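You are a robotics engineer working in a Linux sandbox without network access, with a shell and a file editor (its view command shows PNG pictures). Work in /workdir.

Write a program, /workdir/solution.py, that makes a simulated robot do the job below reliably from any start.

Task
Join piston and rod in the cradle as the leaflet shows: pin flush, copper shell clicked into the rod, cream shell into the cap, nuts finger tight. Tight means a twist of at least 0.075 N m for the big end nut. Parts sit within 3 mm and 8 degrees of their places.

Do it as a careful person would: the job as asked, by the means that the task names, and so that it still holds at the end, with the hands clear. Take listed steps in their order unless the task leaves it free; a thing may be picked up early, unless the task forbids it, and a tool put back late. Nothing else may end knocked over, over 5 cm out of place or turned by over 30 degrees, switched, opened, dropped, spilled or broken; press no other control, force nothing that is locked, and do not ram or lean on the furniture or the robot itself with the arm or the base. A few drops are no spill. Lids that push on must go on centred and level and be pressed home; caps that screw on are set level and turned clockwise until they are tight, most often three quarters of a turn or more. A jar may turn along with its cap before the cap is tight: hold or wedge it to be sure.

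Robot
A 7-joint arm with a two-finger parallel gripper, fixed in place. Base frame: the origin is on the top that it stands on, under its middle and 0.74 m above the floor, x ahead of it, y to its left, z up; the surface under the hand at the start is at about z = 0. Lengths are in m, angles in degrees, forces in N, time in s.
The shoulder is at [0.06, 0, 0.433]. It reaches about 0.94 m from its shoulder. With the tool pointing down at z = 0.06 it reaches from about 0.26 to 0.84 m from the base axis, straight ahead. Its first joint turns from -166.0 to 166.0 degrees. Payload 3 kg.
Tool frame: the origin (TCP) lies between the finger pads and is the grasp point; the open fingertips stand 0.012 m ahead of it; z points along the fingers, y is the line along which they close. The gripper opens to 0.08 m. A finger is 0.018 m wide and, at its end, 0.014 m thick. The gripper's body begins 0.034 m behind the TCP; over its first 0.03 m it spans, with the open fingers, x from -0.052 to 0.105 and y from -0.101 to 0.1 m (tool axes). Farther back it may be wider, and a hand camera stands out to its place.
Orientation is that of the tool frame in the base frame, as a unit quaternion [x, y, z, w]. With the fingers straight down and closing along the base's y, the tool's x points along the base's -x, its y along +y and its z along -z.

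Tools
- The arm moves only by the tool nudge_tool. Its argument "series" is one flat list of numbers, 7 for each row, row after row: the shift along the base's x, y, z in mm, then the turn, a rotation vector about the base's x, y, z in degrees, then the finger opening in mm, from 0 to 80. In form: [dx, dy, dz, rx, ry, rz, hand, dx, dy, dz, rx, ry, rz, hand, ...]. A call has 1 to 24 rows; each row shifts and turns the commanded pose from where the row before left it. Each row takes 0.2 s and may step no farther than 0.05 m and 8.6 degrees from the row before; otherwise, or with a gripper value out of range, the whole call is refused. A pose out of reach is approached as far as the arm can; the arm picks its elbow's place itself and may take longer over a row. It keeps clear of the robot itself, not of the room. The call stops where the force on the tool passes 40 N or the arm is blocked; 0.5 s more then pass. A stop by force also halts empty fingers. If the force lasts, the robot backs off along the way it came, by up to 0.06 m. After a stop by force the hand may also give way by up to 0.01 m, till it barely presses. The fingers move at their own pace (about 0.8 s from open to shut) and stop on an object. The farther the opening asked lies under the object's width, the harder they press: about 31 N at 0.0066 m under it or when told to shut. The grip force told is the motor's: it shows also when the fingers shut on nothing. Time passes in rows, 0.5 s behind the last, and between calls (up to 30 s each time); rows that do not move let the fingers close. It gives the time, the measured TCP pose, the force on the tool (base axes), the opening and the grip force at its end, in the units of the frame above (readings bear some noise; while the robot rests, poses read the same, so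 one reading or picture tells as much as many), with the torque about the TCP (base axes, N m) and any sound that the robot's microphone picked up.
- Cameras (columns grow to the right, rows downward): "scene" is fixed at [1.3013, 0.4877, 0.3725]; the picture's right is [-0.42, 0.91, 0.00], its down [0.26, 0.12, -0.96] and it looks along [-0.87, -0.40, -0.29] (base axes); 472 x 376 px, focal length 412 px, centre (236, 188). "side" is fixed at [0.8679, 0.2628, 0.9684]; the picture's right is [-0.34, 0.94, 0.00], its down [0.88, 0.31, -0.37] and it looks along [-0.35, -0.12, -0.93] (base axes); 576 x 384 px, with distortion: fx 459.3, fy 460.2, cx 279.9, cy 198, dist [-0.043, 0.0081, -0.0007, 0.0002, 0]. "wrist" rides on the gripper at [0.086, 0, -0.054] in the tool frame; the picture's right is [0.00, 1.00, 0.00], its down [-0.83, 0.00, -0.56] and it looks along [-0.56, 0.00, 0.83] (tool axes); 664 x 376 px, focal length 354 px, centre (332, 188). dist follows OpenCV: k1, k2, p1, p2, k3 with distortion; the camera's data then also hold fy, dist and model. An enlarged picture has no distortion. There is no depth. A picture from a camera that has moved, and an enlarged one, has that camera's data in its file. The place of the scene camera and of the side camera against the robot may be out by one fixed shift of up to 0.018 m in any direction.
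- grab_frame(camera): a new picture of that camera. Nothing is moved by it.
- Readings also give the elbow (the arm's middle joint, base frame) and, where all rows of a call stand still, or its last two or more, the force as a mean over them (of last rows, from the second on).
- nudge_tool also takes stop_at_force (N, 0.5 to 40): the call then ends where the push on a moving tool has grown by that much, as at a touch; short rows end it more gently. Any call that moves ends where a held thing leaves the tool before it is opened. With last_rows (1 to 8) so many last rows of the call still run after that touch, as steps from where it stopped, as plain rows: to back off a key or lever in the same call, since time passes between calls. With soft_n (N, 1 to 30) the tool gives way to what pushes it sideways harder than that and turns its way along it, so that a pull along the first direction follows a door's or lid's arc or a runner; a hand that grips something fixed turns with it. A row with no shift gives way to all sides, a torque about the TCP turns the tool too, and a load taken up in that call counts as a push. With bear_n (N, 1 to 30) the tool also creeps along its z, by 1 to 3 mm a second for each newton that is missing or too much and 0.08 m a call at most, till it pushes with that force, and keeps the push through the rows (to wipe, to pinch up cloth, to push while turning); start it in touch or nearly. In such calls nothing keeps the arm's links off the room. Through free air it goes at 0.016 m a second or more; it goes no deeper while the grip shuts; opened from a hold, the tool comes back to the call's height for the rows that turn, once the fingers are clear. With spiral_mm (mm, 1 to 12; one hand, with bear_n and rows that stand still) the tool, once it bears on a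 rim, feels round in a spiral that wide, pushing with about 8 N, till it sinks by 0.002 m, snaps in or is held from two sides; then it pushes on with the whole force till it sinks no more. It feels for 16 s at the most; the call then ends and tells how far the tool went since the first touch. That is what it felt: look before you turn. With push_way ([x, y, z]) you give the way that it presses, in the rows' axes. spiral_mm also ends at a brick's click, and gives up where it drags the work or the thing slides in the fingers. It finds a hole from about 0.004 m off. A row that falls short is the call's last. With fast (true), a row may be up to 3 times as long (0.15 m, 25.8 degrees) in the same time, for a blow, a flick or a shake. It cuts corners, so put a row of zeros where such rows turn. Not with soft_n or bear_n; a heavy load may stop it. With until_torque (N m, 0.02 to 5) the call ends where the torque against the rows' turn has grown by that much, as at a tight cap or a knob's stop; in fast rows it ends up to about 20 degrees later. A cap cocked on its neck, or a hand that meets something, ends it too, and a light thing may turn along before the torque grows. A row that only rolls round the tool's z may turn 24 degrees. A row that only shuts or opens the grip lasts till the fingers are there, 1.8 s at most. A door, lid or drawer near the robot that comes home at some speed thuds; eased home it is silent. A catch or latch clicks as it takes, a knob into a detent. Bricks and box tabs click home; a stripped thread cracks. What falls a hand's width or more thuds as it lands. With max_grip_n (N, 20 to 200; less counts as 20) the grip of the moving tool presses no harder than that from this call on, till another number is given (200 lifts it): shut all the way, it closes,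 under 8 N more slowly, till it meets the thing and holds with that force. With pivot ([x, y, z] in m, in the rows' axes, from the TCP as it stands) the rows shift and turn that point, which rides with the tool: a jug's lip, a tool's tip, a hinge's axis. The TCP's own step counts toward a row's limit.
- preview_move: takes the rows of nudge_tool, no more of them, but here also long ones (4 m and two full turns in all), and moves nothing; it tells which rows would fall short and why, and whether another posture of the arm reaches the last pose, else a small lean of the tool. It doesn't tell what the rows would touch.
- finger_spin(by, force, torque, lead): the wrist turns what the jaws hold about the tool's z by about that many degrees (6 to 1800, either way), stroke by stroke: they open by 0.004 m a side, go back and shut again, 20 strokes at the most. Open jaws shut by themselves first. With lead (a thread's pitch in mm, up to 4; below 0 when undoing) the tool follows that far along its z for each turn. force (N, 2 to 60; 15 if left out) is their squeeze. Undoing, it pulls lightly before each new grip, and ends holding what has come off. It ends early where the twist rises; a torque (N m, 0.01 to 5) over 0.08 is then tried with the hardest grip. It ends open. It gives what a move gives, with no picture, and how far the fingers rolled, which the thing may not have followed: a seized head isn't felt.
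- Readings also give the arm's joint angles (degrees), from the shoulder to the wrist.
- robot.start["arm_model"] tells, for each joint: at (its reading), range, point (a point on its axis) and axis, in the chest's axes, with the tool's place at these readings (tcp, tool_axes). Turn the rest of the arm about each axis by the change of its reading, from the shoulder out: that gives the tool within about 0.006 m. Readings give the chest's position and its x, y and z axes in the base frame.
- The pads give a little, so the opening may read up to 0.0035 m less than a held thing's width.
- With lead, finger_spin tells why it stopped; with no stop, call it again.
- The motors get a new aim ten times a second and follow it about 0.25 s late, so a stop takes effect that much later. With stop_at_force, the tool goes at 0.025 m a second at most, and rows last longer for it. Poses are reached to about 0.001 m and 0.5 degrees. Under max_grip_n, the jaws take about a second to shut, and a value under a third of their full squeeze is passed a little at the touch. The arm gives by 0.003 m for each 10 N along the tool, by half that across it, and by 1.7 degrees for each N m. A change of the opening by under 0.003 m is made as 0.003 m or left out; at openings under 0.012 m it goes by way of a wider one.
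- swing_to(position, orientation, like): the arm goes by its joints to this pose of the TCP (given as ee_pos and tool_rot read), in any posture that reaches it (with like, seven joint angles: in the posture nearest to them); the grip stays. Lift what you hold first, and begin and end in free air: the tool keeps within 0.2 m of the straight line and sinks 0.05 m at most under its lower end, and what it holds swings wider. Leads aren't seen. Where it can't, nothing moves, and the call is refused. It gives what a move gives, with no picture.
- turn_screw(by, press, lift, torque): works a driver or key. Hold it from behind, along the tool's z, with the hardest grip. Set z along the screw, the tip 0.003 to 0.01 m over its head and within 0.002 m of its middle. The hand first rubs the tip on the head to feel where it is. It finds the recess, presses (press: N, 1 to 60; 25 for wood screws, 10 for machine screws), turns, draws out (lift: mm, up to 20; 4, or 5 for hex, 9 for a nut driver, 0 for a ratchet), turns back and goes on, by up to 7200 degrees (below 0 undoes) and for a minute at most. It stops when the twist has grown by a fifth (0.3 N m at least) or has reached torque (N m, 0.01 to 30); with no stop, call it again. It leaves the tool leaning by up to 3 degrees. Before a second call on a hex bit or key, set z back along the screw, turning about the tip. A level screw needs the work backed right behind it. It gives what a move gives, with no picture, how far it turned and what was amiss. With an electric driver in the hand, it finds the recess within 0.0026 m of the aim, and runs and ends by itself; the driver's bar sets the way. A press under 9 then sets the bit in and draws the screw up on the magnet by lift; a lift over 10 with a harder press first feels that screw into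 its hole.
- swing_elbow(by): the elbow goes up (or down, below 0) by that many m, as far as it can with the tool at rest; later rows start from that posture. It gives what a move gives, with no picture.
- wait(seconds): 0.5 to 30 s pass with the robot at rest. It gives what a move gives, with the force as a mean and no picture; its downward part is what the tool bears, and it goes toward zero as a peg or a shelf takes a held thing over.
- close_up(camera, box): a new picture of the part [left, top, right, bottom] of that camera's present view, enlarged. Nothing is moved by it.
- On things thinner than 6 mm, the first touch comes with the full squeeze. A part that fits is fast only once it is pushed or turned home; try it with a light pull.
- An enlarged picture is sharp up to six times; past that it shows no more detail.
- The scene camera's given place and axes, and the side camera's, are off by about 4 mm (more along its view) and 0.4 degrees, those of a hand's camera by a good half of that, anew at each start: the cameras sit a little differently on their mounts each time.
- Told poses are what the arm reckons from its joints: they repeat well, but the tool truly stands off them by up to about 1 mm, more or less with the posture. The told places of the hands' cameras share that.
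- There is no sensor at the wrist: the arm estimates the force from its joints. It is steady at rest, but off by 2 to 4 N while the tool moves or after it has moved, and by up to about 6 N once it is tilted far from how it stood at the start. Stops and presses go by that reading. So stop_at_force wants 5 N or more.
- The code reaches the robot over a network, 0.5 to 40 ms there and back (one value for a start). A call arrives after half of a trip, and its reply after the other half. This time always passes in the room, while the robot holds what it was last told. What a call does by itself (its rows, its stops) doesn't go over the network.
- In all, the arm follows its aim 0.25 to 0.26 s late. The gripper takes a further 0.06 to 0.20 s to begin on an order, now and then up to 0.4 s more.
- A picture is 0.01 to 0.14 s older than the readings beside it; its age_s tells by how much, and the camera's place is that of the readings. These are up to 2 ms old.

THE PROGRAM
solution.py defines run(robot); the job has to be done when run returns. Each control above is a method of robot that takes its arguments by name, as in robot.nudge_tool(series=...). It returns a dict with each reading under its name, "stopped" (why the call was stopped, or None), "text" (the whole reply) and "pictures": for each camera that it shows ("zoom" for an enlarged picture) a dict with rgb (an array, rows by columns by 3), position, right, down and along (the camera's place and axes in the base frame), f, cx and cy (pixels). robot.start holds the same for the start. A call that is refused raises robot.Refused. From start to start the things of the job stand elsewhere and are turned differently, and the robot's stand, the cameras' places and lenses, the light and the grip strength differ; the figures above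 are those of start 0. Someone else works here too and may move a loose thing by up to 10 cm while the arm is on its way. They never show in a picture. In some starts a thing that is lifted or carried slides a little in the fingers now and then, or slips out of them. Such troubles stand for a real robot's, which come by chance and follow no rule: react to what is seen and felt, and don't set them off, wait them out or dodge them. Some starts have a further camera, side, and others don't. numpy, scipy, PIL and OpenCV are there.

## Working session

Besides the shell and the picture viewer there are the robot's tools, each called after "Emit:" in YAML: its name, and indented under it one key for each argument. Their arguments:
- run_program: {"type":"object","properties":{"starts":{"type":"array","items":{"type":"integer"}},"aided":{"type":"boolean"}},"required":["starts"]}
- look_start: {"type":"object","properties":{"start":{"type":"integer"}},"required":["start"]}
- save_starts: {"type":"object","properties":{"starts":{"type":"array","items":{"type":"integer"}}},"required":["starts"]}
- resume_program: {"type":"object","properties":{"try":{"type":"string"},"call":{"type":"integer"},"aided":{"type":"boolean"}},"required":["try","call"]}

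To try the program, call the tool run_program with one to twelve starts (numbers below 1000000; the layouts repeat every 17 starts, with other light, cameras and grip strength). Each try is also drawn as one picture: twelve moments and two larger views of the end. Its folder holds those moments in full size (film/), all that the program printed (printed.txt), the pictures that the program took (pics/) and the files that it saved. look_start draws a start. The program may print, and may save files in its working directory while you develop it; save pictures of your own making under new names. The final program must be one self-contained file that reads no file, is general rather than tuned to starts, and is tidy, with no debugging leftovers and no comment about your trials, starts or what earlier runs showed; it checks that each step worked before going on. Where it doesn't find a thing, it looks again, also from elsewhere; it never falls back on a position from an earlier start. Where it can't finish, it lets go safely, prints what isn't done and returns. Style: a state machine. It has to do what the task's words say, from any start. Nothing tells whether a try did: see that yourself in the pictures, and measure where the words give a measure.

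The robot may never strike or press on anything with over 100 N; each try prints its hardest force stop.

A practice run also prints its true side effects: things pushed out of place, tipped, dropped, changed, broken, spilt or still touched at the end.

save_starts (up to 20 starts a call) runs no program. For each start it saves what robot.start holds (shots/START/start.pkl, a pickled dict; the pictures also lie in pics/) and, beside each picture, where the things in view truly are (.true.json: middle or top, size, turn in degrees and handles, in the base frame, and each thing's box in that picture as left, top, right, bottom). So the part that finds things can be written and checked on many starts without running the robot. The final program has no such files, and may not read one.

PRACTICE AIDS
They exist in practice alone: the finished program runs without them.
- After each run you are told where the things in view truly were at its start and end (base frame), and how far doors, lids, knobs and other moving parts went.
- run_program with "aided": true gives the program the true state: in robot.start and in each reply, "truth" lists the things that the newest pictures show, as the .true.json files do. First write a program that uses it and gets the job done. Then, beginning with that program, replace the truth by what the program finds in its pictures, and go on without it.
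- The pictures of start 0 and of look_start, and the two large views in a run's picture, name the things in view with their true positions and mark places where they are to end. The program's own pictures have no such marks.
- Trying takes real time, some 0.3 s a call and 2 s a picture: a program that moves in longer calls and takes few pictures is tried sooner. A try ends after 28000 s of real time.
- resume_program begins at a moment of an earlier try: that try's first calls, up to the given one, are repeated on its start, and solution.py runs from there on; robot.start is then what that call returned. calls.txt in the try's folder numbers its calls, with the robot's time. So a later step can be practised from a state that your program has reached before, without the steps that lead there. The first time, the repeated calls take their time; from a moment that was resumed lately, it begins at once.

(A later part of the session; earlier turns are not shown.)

```bash
cd /workdir; for s in 1027 1026 12; do echo "=== $s"; awk '/plan RunNut first/{f=1} f' runs/055_start$s/log.txt | head -48 | cut -c1-215; done
```

```text
=== 1027
plan RunNut first nut cost 5.4 w13 skew (0, 0, 0) tilt 0 > 7 [ 26.  76.  -0.  50.   0.  54. -60.] [ 45.   3.   1. 147. -13.  31. -47.]
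  track first nut [584] 0.80/141 moved [ 0.1   0.29 -0.2 ] [-0.03  0.    0.  ] sway [-0.  0.  0.]
  track first nut [617] 0.74/91 moved [-0.11  0.08 -0.26] [ 0.05 -0.02  0.01] sway [-0.07 -0.02  0.02]
  track first nut [619] 0.74/91 moved [-0.23  0.09 -0.13] [ 0.    0.06 -0.  ] sway [-0.08 -0.04  0.01]
  stud 619 0.74 from cap [-0.08 -0.06  0.  ]
  stud moved [0.53 0.58 0.08] hold [-0.25 -0.17 14.38] roll -120
 #621 nudge_tool [  1.35  -1.47 -16.38   0.     0.     0.  ] g0 {'stop_at_force': 6} [380.5 313.6 219.7] F [1.9, -0.2, 2.1] T [0.22, 0.38, -0.04] o12.2/28.2  stopped in row 7: FORCE's line, as far along as the tool 
push first nut 1.31 0.1
  landed [0.02 0.26 1.28] world [0.16 0.16 1.29]
probe first nut 0 0 1.31 [ 0.22 -0.15  7.28] True
  track first nut [623] 0.77/97 moved [ 0.06 -0.   -0.34] [0.   1.16 0.01] sway [-0.01  0.03  0.02]
  stud 623 0.81 from cap [-0.25 -0.03  0.  ]
  stud moved [-0.76  0.05  0.01] hold [-0.19 -0.16 14.72] roll -120
push first nut 1.06 0.2
  landed [-0.33  0.41  0.92] world [0.24 0.51 0.9 ]
probe first nut 1.2 0 1.06 [1.72 0.08 6.92] False
  track first nut [627] 0.75/93 moved [-0.02 -0.06 -0.41] [-0.06  1.45 -0.02] sway [0.03 0.04 0.03]
  stud 627 0.78 from cap [0.31 0.05 0.  ]
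  stud moved [-0.01 -0.16 -0.02] hold [-0.22 -0.11 15.12] roll -120
push first nut 1.35 0.2
  landed [-0.5   0.7   1.04] world [0.46 0.75 1.02]
probe first nut -1.2 0 1.35 [-0.35  0.08  7.04] False
  track first nut [632] 0.75/95 moved [-0.53  0.1   0.06] [0.08 1.78 0.03] sway [-0.07 -0.02 -0.01]
  stud 632 0.78 from cap [ 0.34 -0.39  0.  ]
  stud moved [0.94 0.24 0.08] hold [-0.75 -0.2  15.03] roll -120
push first nut 1.67 0.3
  landed [-0.9  -0.43  1.34] world [-0.75  0.88  1.21]
probe first nut 0 -1.2 1.67 [ 0.08 -0.21  7.34] False
  track first nut [638] 0.77/98 moved [-0.47 -0.33 -0.53] [-0.11  9.31 -0.07] sway [0.1  0.07 0.06]
  stud 638 0.09 from cap [-0.85 -0.35 -0.01]
Setback: the stud of the first nut is not where it was.
push first nut 1.36 0.0
  landed [-0.22 -0.7   1.15] world [-0.7   0.    1.17]
  cradle fit 701 0.87/185 [0.26 0.15]
  cradle fit 701 0.87/185 [0.26 0.15]
== saved 701 t 917.3 real 1076 cpu 171
  track rod [704, 706] 0.24/-50 moved [1.74 2.99 4.29] [-1.61  2.44  2.16] sway [ 0.18 -0.05 -0.  ]
Setback: the rod is not where it was left.
  cradle fit 711 0.78/166 [0.49 0.23]
  cradle fit 711 0.78/166 [0.49 0.23]
== saved 711 t 934.3 real 1089 cpu 173
  track rod [713, 716] 0.21/-65 moved [-6.57  7.44  2.74] [-6.14 -3.67 -4.01] sway [-0.38 -0.08  0.1 ]
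Setback: the rod is not where it was left.
  cradle fit 721 0.85/200 [0.71 0.15]
  cradle fit 721 0.85/201 [0.76 0.15]
== saved 721 t 948.4 real 1100 cpu 175
  track rod [723, 726] 0.23/-59 moved [0.24 4.1  3.28] [-2.34  1.99 -1.51] sway [-0.31  0.    0.03]
Setback: the rod is not where it was left.
=== 1026
plan RunNut first nut cost 2.0 w13 skew (0, 0, 0) tilt 0 > 7 [ 40.  45.   4. 110.  -7.  25. -28.] [ 45.   3.   1. 147. -14.  31. -47.]
  track first nut [847] 0.91/174 moved [-0.25  0.09 -0.12] [ 0.3   0.15 -0.04] sway [-0. -0. -0.]
  track first nut [862] 0.87/118 moved [-0.76  0.73  0.43] [-0.21 -0.24 -0.04] sway [-0.25 -0.13  0.02]
  track first nut [864] 0.85/114 moved [-0.18  0.33  0.18] [-0.    0.   -0.02] sway [ 0.01 -0.02  0.02]
  stud 864 0.83 from cap [-0.28  0.54  0.01]
  stud moved [ 0.27  0.25 -0.02] hold [-1.34 -0.29 14.04] roll -120
push first nut 1.27 0.3
  landed [-0.5   0.04 -1.16] world [0.23 0.49 1.14]
probe first nut 0 0 1.27 [0.5  0.04 7.16] False
  track first nut [868] 0.86/116 moved [-0.14  0.24  0.12] [-1.3  -0.86 -0.08] sway [0.01 0.01 0.01]
  stud 868 0.89 from cap [-0.29 -0.1   0.01]
  stud moved [0.26 0.18 0.04] hold [-1.61 -0.29 14.16] roll -120
 #870 nudge_tool [  1.43  -1.55 -16.37   0.     0.     0.  ] g0 {'stop_at_force': 6} [379.7 314.9 219. ] F [-0.5, -0.4, 1.7] T [0.0, -0.05, 0.07] o12.0/38.3  stopped in row 7: FORCE's line, as far along as the tool 
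push first nut 1.32 0.2
  landed [ 0.12  0.4  -1.25] world [-0.48  0.31  1.19]
probe first nut 1.2 0 1.32 [1.08 0.4  7.25] True
  track first nut [872] 0.87/116 moved [ 0.08 -0.36  0.34] [-1.59 -0.99 -0.06] sway [-0.11  0.03  0.02]
  stud 872 0.86 from cap [-0.15 -0.41  0.  ]
  stud moved [-0.2  -0.2   0.03] hold [-1.27 -0.41 14.51] roll -120
 #874 nudge_tool [  1.43  -1.55 -16.37   0.     0.     0.  ] g0 {'stop_at_force': 6} [378.6 313.9 219.3] F [-0.6, -0.2, 1.5] T [-0.2, 0.02, 0.09] o12.0/37.9  stopped in row 7: FORCE's line, as far along as the tool 
push first nut 1.39 0.3
  landed [-0.75 -0.08 -1.17] world [0.48 0.58 1.17]
probe first nut -1.2 0 1.39 [-0.45 -0.08  7.17] True
  track first nut [876] 0.88/123 moved [0.1  0.15 0.38] [-1.22 -0.8  -0.09] sway [0.17 0.07 0.04]
  stud 876 0.91 from cap [-0.07  0.04  0.01]
  stud moved [ 0.77 -0.41 -0.05] hold [-1.37 -0.25 14.88] roll -120
 #878 nudge_tool [  1.43  -1.55 -16.37   0.     0.     0.  ] g0 {'stop_at_force': 6} [380.2 314.3 220.1] F [-1.5, -0.9, 1.8] T [0.08, -0.03, 0.22] o12.0/38.3  stopped in row 7: FORCE's line, as far along as the tool
push first nut 1.59 0.2
  landed [ 0.17  0.44 -1.52] world [-0.56  0.33  1.46]
probe first nut 0 -1.2 1.59 [-0.17 -0.76  7.52] True
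  track first nut [880] 0.84/112 moved [ 0.11 -0.33 -0.54] [-0.42 -0.24 -0.01] sway [-0.07  0.01 -0.05]
  stud 880 0.08 from cap [0.63 0.1  0.  ]
Setback: the stud of the first nut is not where it was.
 #881 swing_to   [361.7 333.3 235.9] F [1.8, -1.2, 0.6] T [0.07, 0.24, 0.04] o12.0/37.7 [44, 6, 6, 144, -20, 36, -38]  ['heard: thud']
 #895 nudge_tool [  0.    0.  -30.3   0.    0.    0. ] g0 {'stop_at_force': 5} [494.8 419.3  33.7] F [-0.3, -2.1, 2.8] T [-0.02, -0.12, 0.15] o12.0/38.2  stopped in row 13: FORCE's line, as far along as the tool got
push first nut 0.83 0.1
  landed [-0.07 -0.05 -0.83] world [ 0.08 -0.03  0.83]
  cradle fit 902 0.77/154 [0.54 0.12]
  cradle fit 902 0.77/154 [0.54 0.12]
== saved 902 t 1257.8 real 1436 cpu 282
  track rod [904, 907] 0.15/-94 moved [ 0.02 -0.05 -0.3 ] [-0.52  0.2  -0.57] sway [-0.05 -0.07 -0.08]
Setback: the rod is not where it was left.
  cradle fit 913 0.80/182 [0.65 0.09]
  cradle fit 913 0.80/182 [0.66 0.09]
== saved 913 t 1275.3 real 1449 cpu 284
  track rod [915, 918] 0.18/-80 moved [1.8  3.25 3.34] [-1.82  4.06  6.27] sway [ 0.07  0.01 -0.06]
Setback: the rod is not where it was left.
  cradle fit 924 0.79/180 [0.36 0.06]
=== 12
plan RunNut first nut cost 2.0 w13 skew (0, 0, 0) tilt 0 > 7 [ 41.  48.   2. 105.  -3.  27. -15.] [ 45.   3.   1. 147. -14.  31. -47.]
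  track first nut [593] 0.89/169 moved [ 0.13  0.06 -0.01] [ 0.02 -0.12 -0.06] sway [-0. -0. -0.]
  track first nut [609] 0.77/97 moved [0.59 0.   0.12] [0.16 0.46 0.03] sway [-0.03 -0.04  0.01]
  track first nut [611] 0.79/102 moved [ 0.26 -0.18 -0.14] [ 0.18 -0.18  0.06] sway [0.14 0.01 0.  ]
  stud 611 0.85 from cap [-0.26 -0.03  0.  ]
  stud moved [-0.07  0.25  0.04] hold [-1.11  0.18 13.96] roll -120
 #613 nudge_tool [  1.39  -1.45 -16.38   0.     0.     0.  ] g0 {'stop_at_force': 6} [379.7 312.6 219.5] F [0.8, 0.9, 0.7] T [-0.45, 0.04, 0.3] o12.0/38.8  stopped in row 7: FORCE's line, as far along as the tool go
push first nut 1.66 0.3
  landed [-0.41  0.19 -1.59] world [ 0.16 -0.21  1.64]
probe first nut 0 0 1.66 [-0.04 -0.45  7.59] True
  track first nut [615] 0.79/100 moved [0.04 0.14 0.15] [-0.07  1.74 -0.01] sway [-0.13 -0.01  0.  ]
  stud 615 0.77 from cap [ 0.45 -0.69  0.  ]
  stud moved [ 0.69 -0.04  0.08] hold [-1.15  0.04 14.11] roll -120
 #617 nudge_tool [  1.39  -1.45 -16.38   0.     0.     0.  ] g0 {'stop_at_force': 6} [379.7 314.9 219.7] F [0.3, -1.2, 0.7] T [-0.12, 0.11, 0.3] o12.0/39.0  stopped in row 7: FORCE's line, as far along as the tool g
push first nut 1.96 0.2
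  landed [ 0.42 -0.83 -1.73] world [-1.05  0.33  1.62]
probe first nut 1.2 0 1.96 [0.69 0.78 7.73] True
  track first nut [619] 0.78/100 moved [-0.73 -0.01  0.87] [-0.    1.96 -0.01] sway [-0.01  0.09  0.06]
  stud 619 0.83 from cap [-0.05 -0.35  0.  ]
  stud moved [-0.76  0.02  0.05] hold [-0.46  0.05 15.01] roll -120
 #621 nudge_tool [  1.39  -1.45 -16.38   0.     0.     0.  ] g0 {'stop_at_force': 6} [378.1 314.2 220.8] F [0.9, 0.0, 0.1] T [-0.11, 0.01, 0.06] o12.0/39.6  stopped in row 7: FORCE's line, as far along as the tool g
push first nut 2.05 0.2
  landed [ 0.34  0.3  -1.99] world [0.04 0.58 1.96]
probe first nut -1.2 0 2.05 [-0.77  0.15  7.99] True
  track first nut [623] 0.73/91 moved [-0.06  0.01  0.72] [-0.08  1.52 -0.03] sway [0.   0.04 0.05]
  stud 623 0.87 from cap [ 0.36 -0.26  0.01]
  stud moved [0.54 0.02 0.04] hold [-0.45  0.05 15.72] roll -120
 #625 nudge_tool [  1.39  -1.45 -16.38   0.     0.     0.  ] g0 {'stop_at_force': 6} [379.5 315.4 221.1] F [0.6, 0.6, -0.5] T [-0.31, 0.07, 0.08] o12.0/39.0  stopped in row 7: FORCE's line, as far along as the tool 
push first nut 1.76 0.3
  landed [ 0.85 -0.09 -1.54] world [-0.43  0.93  1.43]
probe first nut 0 -1.2 1.76 [ 0.35 -0.42  7.54] True
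  track first nut [627] 0.82/114 moved [0.18 0.09 0.42] [-0.01  1.73 -0.01] sway [-0.09 -0.    0.02]
  stud 627 0.82 from cap [ 0.18 -0.21  0.01]
  stud moved [-0.44 -0.26 -0.  ] hold [-0.67 -0.04 16.12] roll -120
 #629 nudge_tool [  1.39  -1.45 -16.38   0.     0.     0.  ] g0 {'stop_at_force': 6} [378.7 315.9 220.8] F [1.0, 0.1, 1.4] T [-0.22, 0.02, 0.14] o12.0/38.4  stopped in row 7: FORCE's line, as far along as the tool g
push first nut 1.27 0.2
  landed [-0.43  0.68 -0.98] world [ 0.68 -0.14  1.05]
probe first nut 0 1.2 1.27 [0.38 0.49 6.98] True
  track first nut [632] 0.76/98 moved [-0.08  0.02  0.57] [-0.09  1.46 -0.05] sway [-0.    0.04  0.04]
  stud 632 0.79 from cap [0.12 0.02 0.01]
  stud moved [0.35 0.08 0.01] hold [-0.66 -0.05 16.7 ] roll -120
 #634 nudge_tool [  1.39  -1.45 -16.38   0.     0.    -0.  ] g0 {'stop_at_force': 6} [378.7 316.2 221. ] F [0.8, 1.7, 0.9] T [-0.47, 0.17, 0.06] o12.0/38.6  stopped in row 7: FORCE's line, as far along as the tool g
push first nut 0.88 0.1
  landed [ 0.1  -0.05 -0.87] world [-0.15  0.16  0.85]
 #635 finger_spin  {'by': 1080.0, 'force': 20, 'lead': 1.25, 'torque': 0.15} [378.2 316.4 223.8] F [0.5, 0.2, 0.7] T [-0.34, -0.04, 0.05] o0.0/30.3  the grip shut on nothing ['fingers rolled: 337.0', 'strokes: 6', '
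spin 1080 [ 0.59  2.   26.31] 129 -13
  track first nut [640] 0.26/-29 moved [-0.3   0.97 -1.58] [-173.49  -47.58    0.11] sway [0.03 0.02 0.  ]
Setback: the first nut is not on its stud.
```

```bash
cd /workdir; for s in 8 1 625 408 516; do echo "=== $s"; grep -E "^probe|stud|^shove|parked|track rod|^Setback|^push (first|second)" runs/055_start$s/log.txt | awk '/stud|probe/{f=1} f' | cut -c1-140 | grep -v "^push" | awk '/^  stud [0-9]/{a=$3; next} /stud moved/{m=$0; sub(/.*moved /,"",m); printf "%s %s | ", a, m; next} {print}' ; done | cut -c1-200
```

```text
=== 8
0.81 [-0.44 -0.05 -0.05] hold [-0.74  0.22 14.14] roll -120 | probe first nut 0 0 1.69 [-0.01 -0.34  7.65] True
0.85 [-0.25  0.35  0.04] hold [-0.85  0.19 14.34] roll -120 | probe first nut 1.2 0 3.55 [1.77 0.41 9.48] True
0.85 [ 0.03  0.01 -0.03] hold [-0.89  0.21 14.56] roll -120 | probe first nut -1.2 0 1.78 [-0.56  0.73  7.49] False
0.89 [-0.06 -0.34 -0.04] hold [-0.48  0.1  14.75] roll -120 | probe first nut 0 -1.2 3.44 [ 0.43 -0.98  9.41] True
0.85 [0.51 0.12 0.  ] hold [-0.59  0.18 14.87] roll -120 | probe first nut 0 1.2 1.39 [0.36 1.76 7.22] True
0.82 [-0.62 -0.15  0.01] hold [-0.1   0.07 15.12] roll -120 |   track rod [737, 740] 0.68/134 moved [ 0.8  -0.2   0.22] [-0.4  -0.11  0.26] sway [-0.05 -0.04  0.08]
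rod parked for practice
  track rod [753, 756] 0.71/170 moved [ 0.44 -4.15 -0.28] [3.99 0.03 0.32] sway [-0.01 -0.02  0.02]
shove rod 6.2 6
  track rod [765, 767] 0.74/186 moved [ 0.39  4.33 -0.31] [-3.88 -0.46  0.85] sway [ 0.24 -0.22  0.01]
0.86 [ 0.33 -1.14  0.08] hold [-0.76 -0.13 14.09] roll 120 | probe second nut 0 0 1.13 [-0.1  -0.22  7.1 ] False
0.89 [-1.02 -2.75 -0.2 ] hold [-1.3  -0.06 14.05] roll 120 | probe second nut 1.2 0 3.38 [ 0.94 -0.9   9.25] True
0.88 [0.54 2.39 0.38] hold [-1.13  0.01 14.08] roll 120 | probe second nut -1.2 0 1.25 [-0.93 -0.06  7.22] True
0.89 [-0.91 -1.88 -0.1 ] hold [-1.47 -0.05 14.41] roll 120 | probe second nut 0 -1.2 3.28 [ 0.38 -0.74  9.23] True
0.91 [0.12 2.28 0.38] hold [-1.47 -0.09 14.45] roll 120 | probe second nut 0 1.2 2.64 [0.07 0.71 8.6 ] True
0.89 [-0.56 -1.56 -0.03] hold [-1.54 -0.03 14.64] roll 120 |   track rod [854, 857] 0.69/125 moved [-0.27  1.04  0.12] [-0.33  0.43 -0.8 ] sway [-0.6   0.32 -0.  ]
  track rod [865, 868] 0.71/138 moved [-0.16  0.41 -0.5 ] [-0.6   0.34 -1.34] sway [-0.19  0.21  0.34]
=== 1
0.90 [0.1  0.04 0.04] hold [-0.84  0.21 15.07] roll -60 | probe first nut 0 0 0.79 [0.38 0.09 6.69] False
0.84 [ 0.42 -0.02  0.08] hold [-1.31  0.28 15.24] roll -60 | probe first nut 1.2 0 2.67 [1.4  0.26 8.64] True
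0.85 [0.18 0.01 0.08] hold [-1.39  0.32 15.18] roll -60 | probe first nut -1.2 0 0.74 [-1.01  0.37  6.62] False
0.84 [-0.04 -0.11  0.02] hold [-1.79  0.28 15.33] roll -60 | probe first nut 0 -1.2 2.47 [ 0.58 -1.35  8.39] False
0.81 [0.21 0.06 0.06] hold [-1.69  0.24 15.52] roll -60 | probe first nut 0 1.2 0.74 [-0.19  1.32  6.7 ] False
0.90 [0.4  0.24 0.07] hold [-1.65  0.39 15.25] roll -60 |   track rod [709, 712] 0.72/148 moved [ 0.35 -0.45 -0.35] [-0.47 -0.01  0.63] sway [-0.25  0.17  0.04]
rod parked for practice
  track rod [725, 728] 0.75/180 moved [0.38 0.31 0.26] [0.24 0.09 0.68] sway [-0.24  0.28 -0.18]
  track rod [767, 771] 0.70/142 moved [-0.14  0.01 -0.11] [ 0.36 -0.12 -0.9 ] sway [-0.18 -0.15 -0.01]
0.85 [ 0.46  0.27 -0.01] hold [ 0.02  0.29 14.37] roll -120 | probe second nut 0 0 0.85 [-0.13 -0.1   6.84] True
0.84 [-0.1  -0.12 -0.01] hold [-0.26  0.16 14.33] roll -120 | probe second nut 1.2 0 0.87 [0.74 0.   6.74] False
0.77 [-0.66 -0.11 -0.04] hold [-0.16  0.27 14.62] roll -120 | probe second nut -1.2 0 2.75 [-1.28 -0.05  8.75] True
0.82 [-0.78  0.35  0.02] hold [-0.41  0.42 14.87] roll -120 | probe second nut 0 -1.2 1.52 [ 0.3  -0.99  7.48] False
0.80 [0.87 0.33 0.03] hold [-0.38  0.26 15.51] roll -120 | probe second nut 0 1.2 2.64 [0.72 1.26 8.54] True
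0.80 [0.02 0.62 0.19] hold [ 1.87  0.28 17.02] roll -120 |   track rod [891, 894] 0.75/160 moved [-0.51 -0.99 -0.11] [-0.46  0.1  -0.3 ] sway [-0.07  0.15 -0.26]
  track rod [903, 906] 0.71/147 moved [-0.11  0.16 -0.5 ] [-0.6   0.22 -0.45] sway [-0.24  0.27 -0.14]
=== 625
0.85 [0.29 0.31 0.04] hold [-1.8   0.11 14.79] roll -120 | probe first nut 0 0 1.34 [0.62 0.18 7.17] True
0.87 [-0.57  0.13  0.06] hold [-2.08  0.16 15.04] roll -120 | probe first nut 1.2 0 0.91 [ 1.14 -0.11  6.9 ] False
0.88 [0.34 0.15 0.04] hold [-2.5   0.14 15.2 ] roll -120 | probe first nut -1.2 0 0.91 [-0.72 -0.    6.77] True
0.88 [-0.08 -0.26  0.  ] hold [-2.71  0.06 15.36] roll -120 | probe first nut 0 -1.2 0.91 [ 0.33 -0.68  6.67] True
0.89 [-0.43  0.05  0.07] hold [-3.12  0.06 15.25] roll -120 | probe first nut 0 1.2 0.79 [-0.03  0.92  6.74] True
Setback: the stud of the first nut is not where it was.
  track rod [878, 881] 0.73/180 moved [-1.21 -0.22  0.21] [-0.18 -0.16 -1.06] sway [-0.05 -0.23 -0.16]
0.90 [0.16 0.31 0.05] hold [-0.43 -0.36 15.53] roll -60 |   track rod [978, 981] 0.75/175 moved [-0.14 -0.4  -0.2 ] [-0.23  0.35 -0.71] sway [ 0.07  0.03 -0.27]
rod parked for practice
  track rod [995, 998] 0.72/182 moved [-0.1   0.38  0.06] [ 0.32 -0.12  0.54] sway [-0.04 -0.13 -0.18]
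  track rod [1031, 1034] 0.72/154 moved [ 0.01  0.05 -0.05] [0.05 0.09 0.25] sway [ 0.14 -0.24 -0.12]
0.92 [0.09 0.06 0.02] hold [-0.86  0.22 15.97] roll -120 | probe second nut 0 0 1.23 [-0.11  0.16  7.22] False
0.89 [0.58 0.31 0.04] hold [-1.09  0.12 16.15] roll -120 | probe second nut 1.2 0 3.13 [ 1.56 -0.06  9.11] True
0.86 [-0.06 -0.17  0.09] hold [-1.31  0.16 16.3 ] roll -120 | probe second nut -1.2 0 3.19 [-0.54 -0.72  9.04] False
0.86 [0.07 0.03 0.02] hold [-1.37  0.08 16.55] roll -120 | probe second nut 0 -1.2 3.11 [ 0.19 -2.42  8.85] False
0.86 [-0.07 -0.34 -0.06] hold [-1.24  0.2  16.46] roll -120 | probe second nut 0 1.2 1.68 [0.78 1.93 7.3 ] False
0.84 [1.   0.31 0.04] hold [-0.11  0.18 17.04] roll -120 |   track rod [1154, 1157] 0.73/158 moved [-0.79 -0.65 -0.16] [-0.39 -0.01 -0.62] sway [ 0.1  -0.09 -0.18]
  track rod [1165, 1168] 0.73/165 moved [-0.26  0.2  -0.43] [-0.39  0.11 -1.07] sway [-0.02 -0.   -0.18]
shove pin 2.3 7
=== 408
0.82 [ 0.39 -0.66 -0.01] hold [-0.74  0.26 14.15] roll -120 | probe first nut 0 0 1.66 [-0.04  0.34  7.63] True
0.83 [0.82 1.1  0.14] hold [-0.96  0.16 14.46] roll -120 | probe first nut 1.2 0 3.4 [1.34 0.81 9.29] True
0.80 [-0.63 -0.59 -0.01] hold [-1.33  0.13 14.13] roll -120 | probe first nut -1.2 0 3.58 [-1.01  0.39  9.56] True
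0.86 [0.31 0.09 0.09] hold [-1.18  0.29 14.38] roll -120 | probe first nut 0 -1.2 1.72 [ 0.14 -1.54  7.68] False
0.84 [-0.55 -0.52  0.06] hold [-1.5   0.34 14.43] roll -120 | probe first nut 0 1.2 1.12 [-0.02  0.81  7.05] True
0.83 [ 0.58 -0.23  0.03] hold [-1.5   0.26 14.94] roll -120 |   track rod [872, 875] 0.63/120 moved [0.12 0.25 0.18] [-0.1   0.28 -1.14] sway [-0.22  0.2   0.14]
rod parked for practice
  track rod [889, 892] 0.61/124 moved [-0.4  0.2  0.1] [ 0.3  -0.2   0.21] sway [-0.02  0.06  0.08]
0.81 [-0.27 -0.74 -0.09] hold [-0.54  0.03 14.18] roll -120 | probe second nut 0 0 1.05 [ 0.06 -0.27  7.02] True
0.80 [1.3  0.44 0.07] hold [-0.82  0.19 14.51] roll -120 | probe second nut 1.2 0 1.31 [1.3  0.23 7.29] False
0.76 [-0.21 -0.4  -0.11] hold [-0.64  0.12 14.93] roll -120 | probe second nut -1.2 0 1.64 [-0.55 -0.36  7.46] True
0.85 [ 0.   -0.06  0.02] hold [-0.87  0.12 15.42] roll -120 | probe second nut 0 -1.2 1.04 [ 0.05 -1.11  7.03] False
0.81 [-1.13 -1.8  -0.08] hold [-1.16  0.12 15.86] roll -120 | probe second nut 0 1.2 1.55 [0.42 1.71 7.4 ] True
0.86 [ 0.66 -0.71 -0.12] hold [-1.01  0.06 16.69] roll -120 |   track rod [981, 984] 0.65/116 moved [-0.67  0.31  0.07] [-0.23  0.5  -0.77] sway [-0.15  0.16  0.18]
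  track rod [993, 996] 0.64/119 moved [-0.15  0.57 -0.32] [-0.42  0.6  -0.8 ] sway [-0.22  0.24  0.1 ]
=== 516
0.91 [0.04 0.43 0.05] hold [-0.82  0.12 14.97] roll -120 | probe first nut 0 0 0.97 [-0.16  0.15  6.94] False
0.90 [-0.23 -0.1  -0.02] hold [-1.    0.07 14.98] roll -120 | probe first nut 1.2 0 1.12 [1.73 0.55 6.82] False
0.93 [ 0.72 -0.16  0.  ] hold [-0.95  0.25 15.19] roll -120 | probe first nut -1.2 0 0.95 [-0.75  0.44  6.71] False
0.94 [-1.08  0.21  0.06] hold [-0.96  0.13 15.13] roll -120 | probe first nut 0 -1.2 1.41 [ 0.75 -1.15  7.2 ] True
0.92 [ 0.05 -0.22 -0.  ] hold [-1.41  0.11 15.28] roll -120 | probe first nut 0 1.2 0.88 [0.48 0.83 6.63] False
0.92 [0.   0.38 0.04] hold [-1.27  0.02 15.61] roll -120 |   track rod [741, 744] 0.72/149 moved [ 0.31 -0.41 -0.24] [-0.3   0.13  0.19] sway [-0.1   0.11 -0.08]
rod parked for practice
  track rod [757, 760] 0.69/152 moved [ 0.64  0.11 -0.  ] [ 0.26 -0.28  0.56] sway [ 0.1  -0.19 -0.13]
0.89 [-0.51  0.47  0.18] hold [-1.12  0.32 13.65] roll -120 | probe second nut 0 0 1.28 [0.02 0.33 7.23] False
0.85 [ 0.35 -0.    0.1 ] hold [-1.46  0.24 13.97] roll -120 | probe second nut 1.2 0 0.66 [ 1.6  -0.34  6.4 ] True
0.91 [-0.24 -0.27 -0.07] hold [-1.26  0.25 14.15] roll -120 | probe second nut -1.2 0 1.37 [-0.75  0.99  6.82] False
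0.92 [-0.14 -0.24  0.02] hold [-1.37  0.28 14.06] roll -120 | probe second nut 0 -1.2 3.32 [ 1.08 -1.    9.13] True
0.91 [0.64 0.17 0.05] hold [-1.32  0.33 14.08] roll -120 | probe second nut 0 1.2 1.34 [0.91 1.34 6.96] False
0.88 [-0.31  0.31  0.04] hold [-0.67  0.3  14.26] roll -120 |   track rod [850, 853] 0.68/123 moved [-0.54 -0.55 -0.07] [-0.3   0.12 -0.83] sway [-0.04  0.17 -0.14]
  track rod [861, 864] 0.70/133 moved [-0.08  0.37 -0.68] [-0.38  0.48 -0.75] sway [ 0.03  0.21 -0.08]
```

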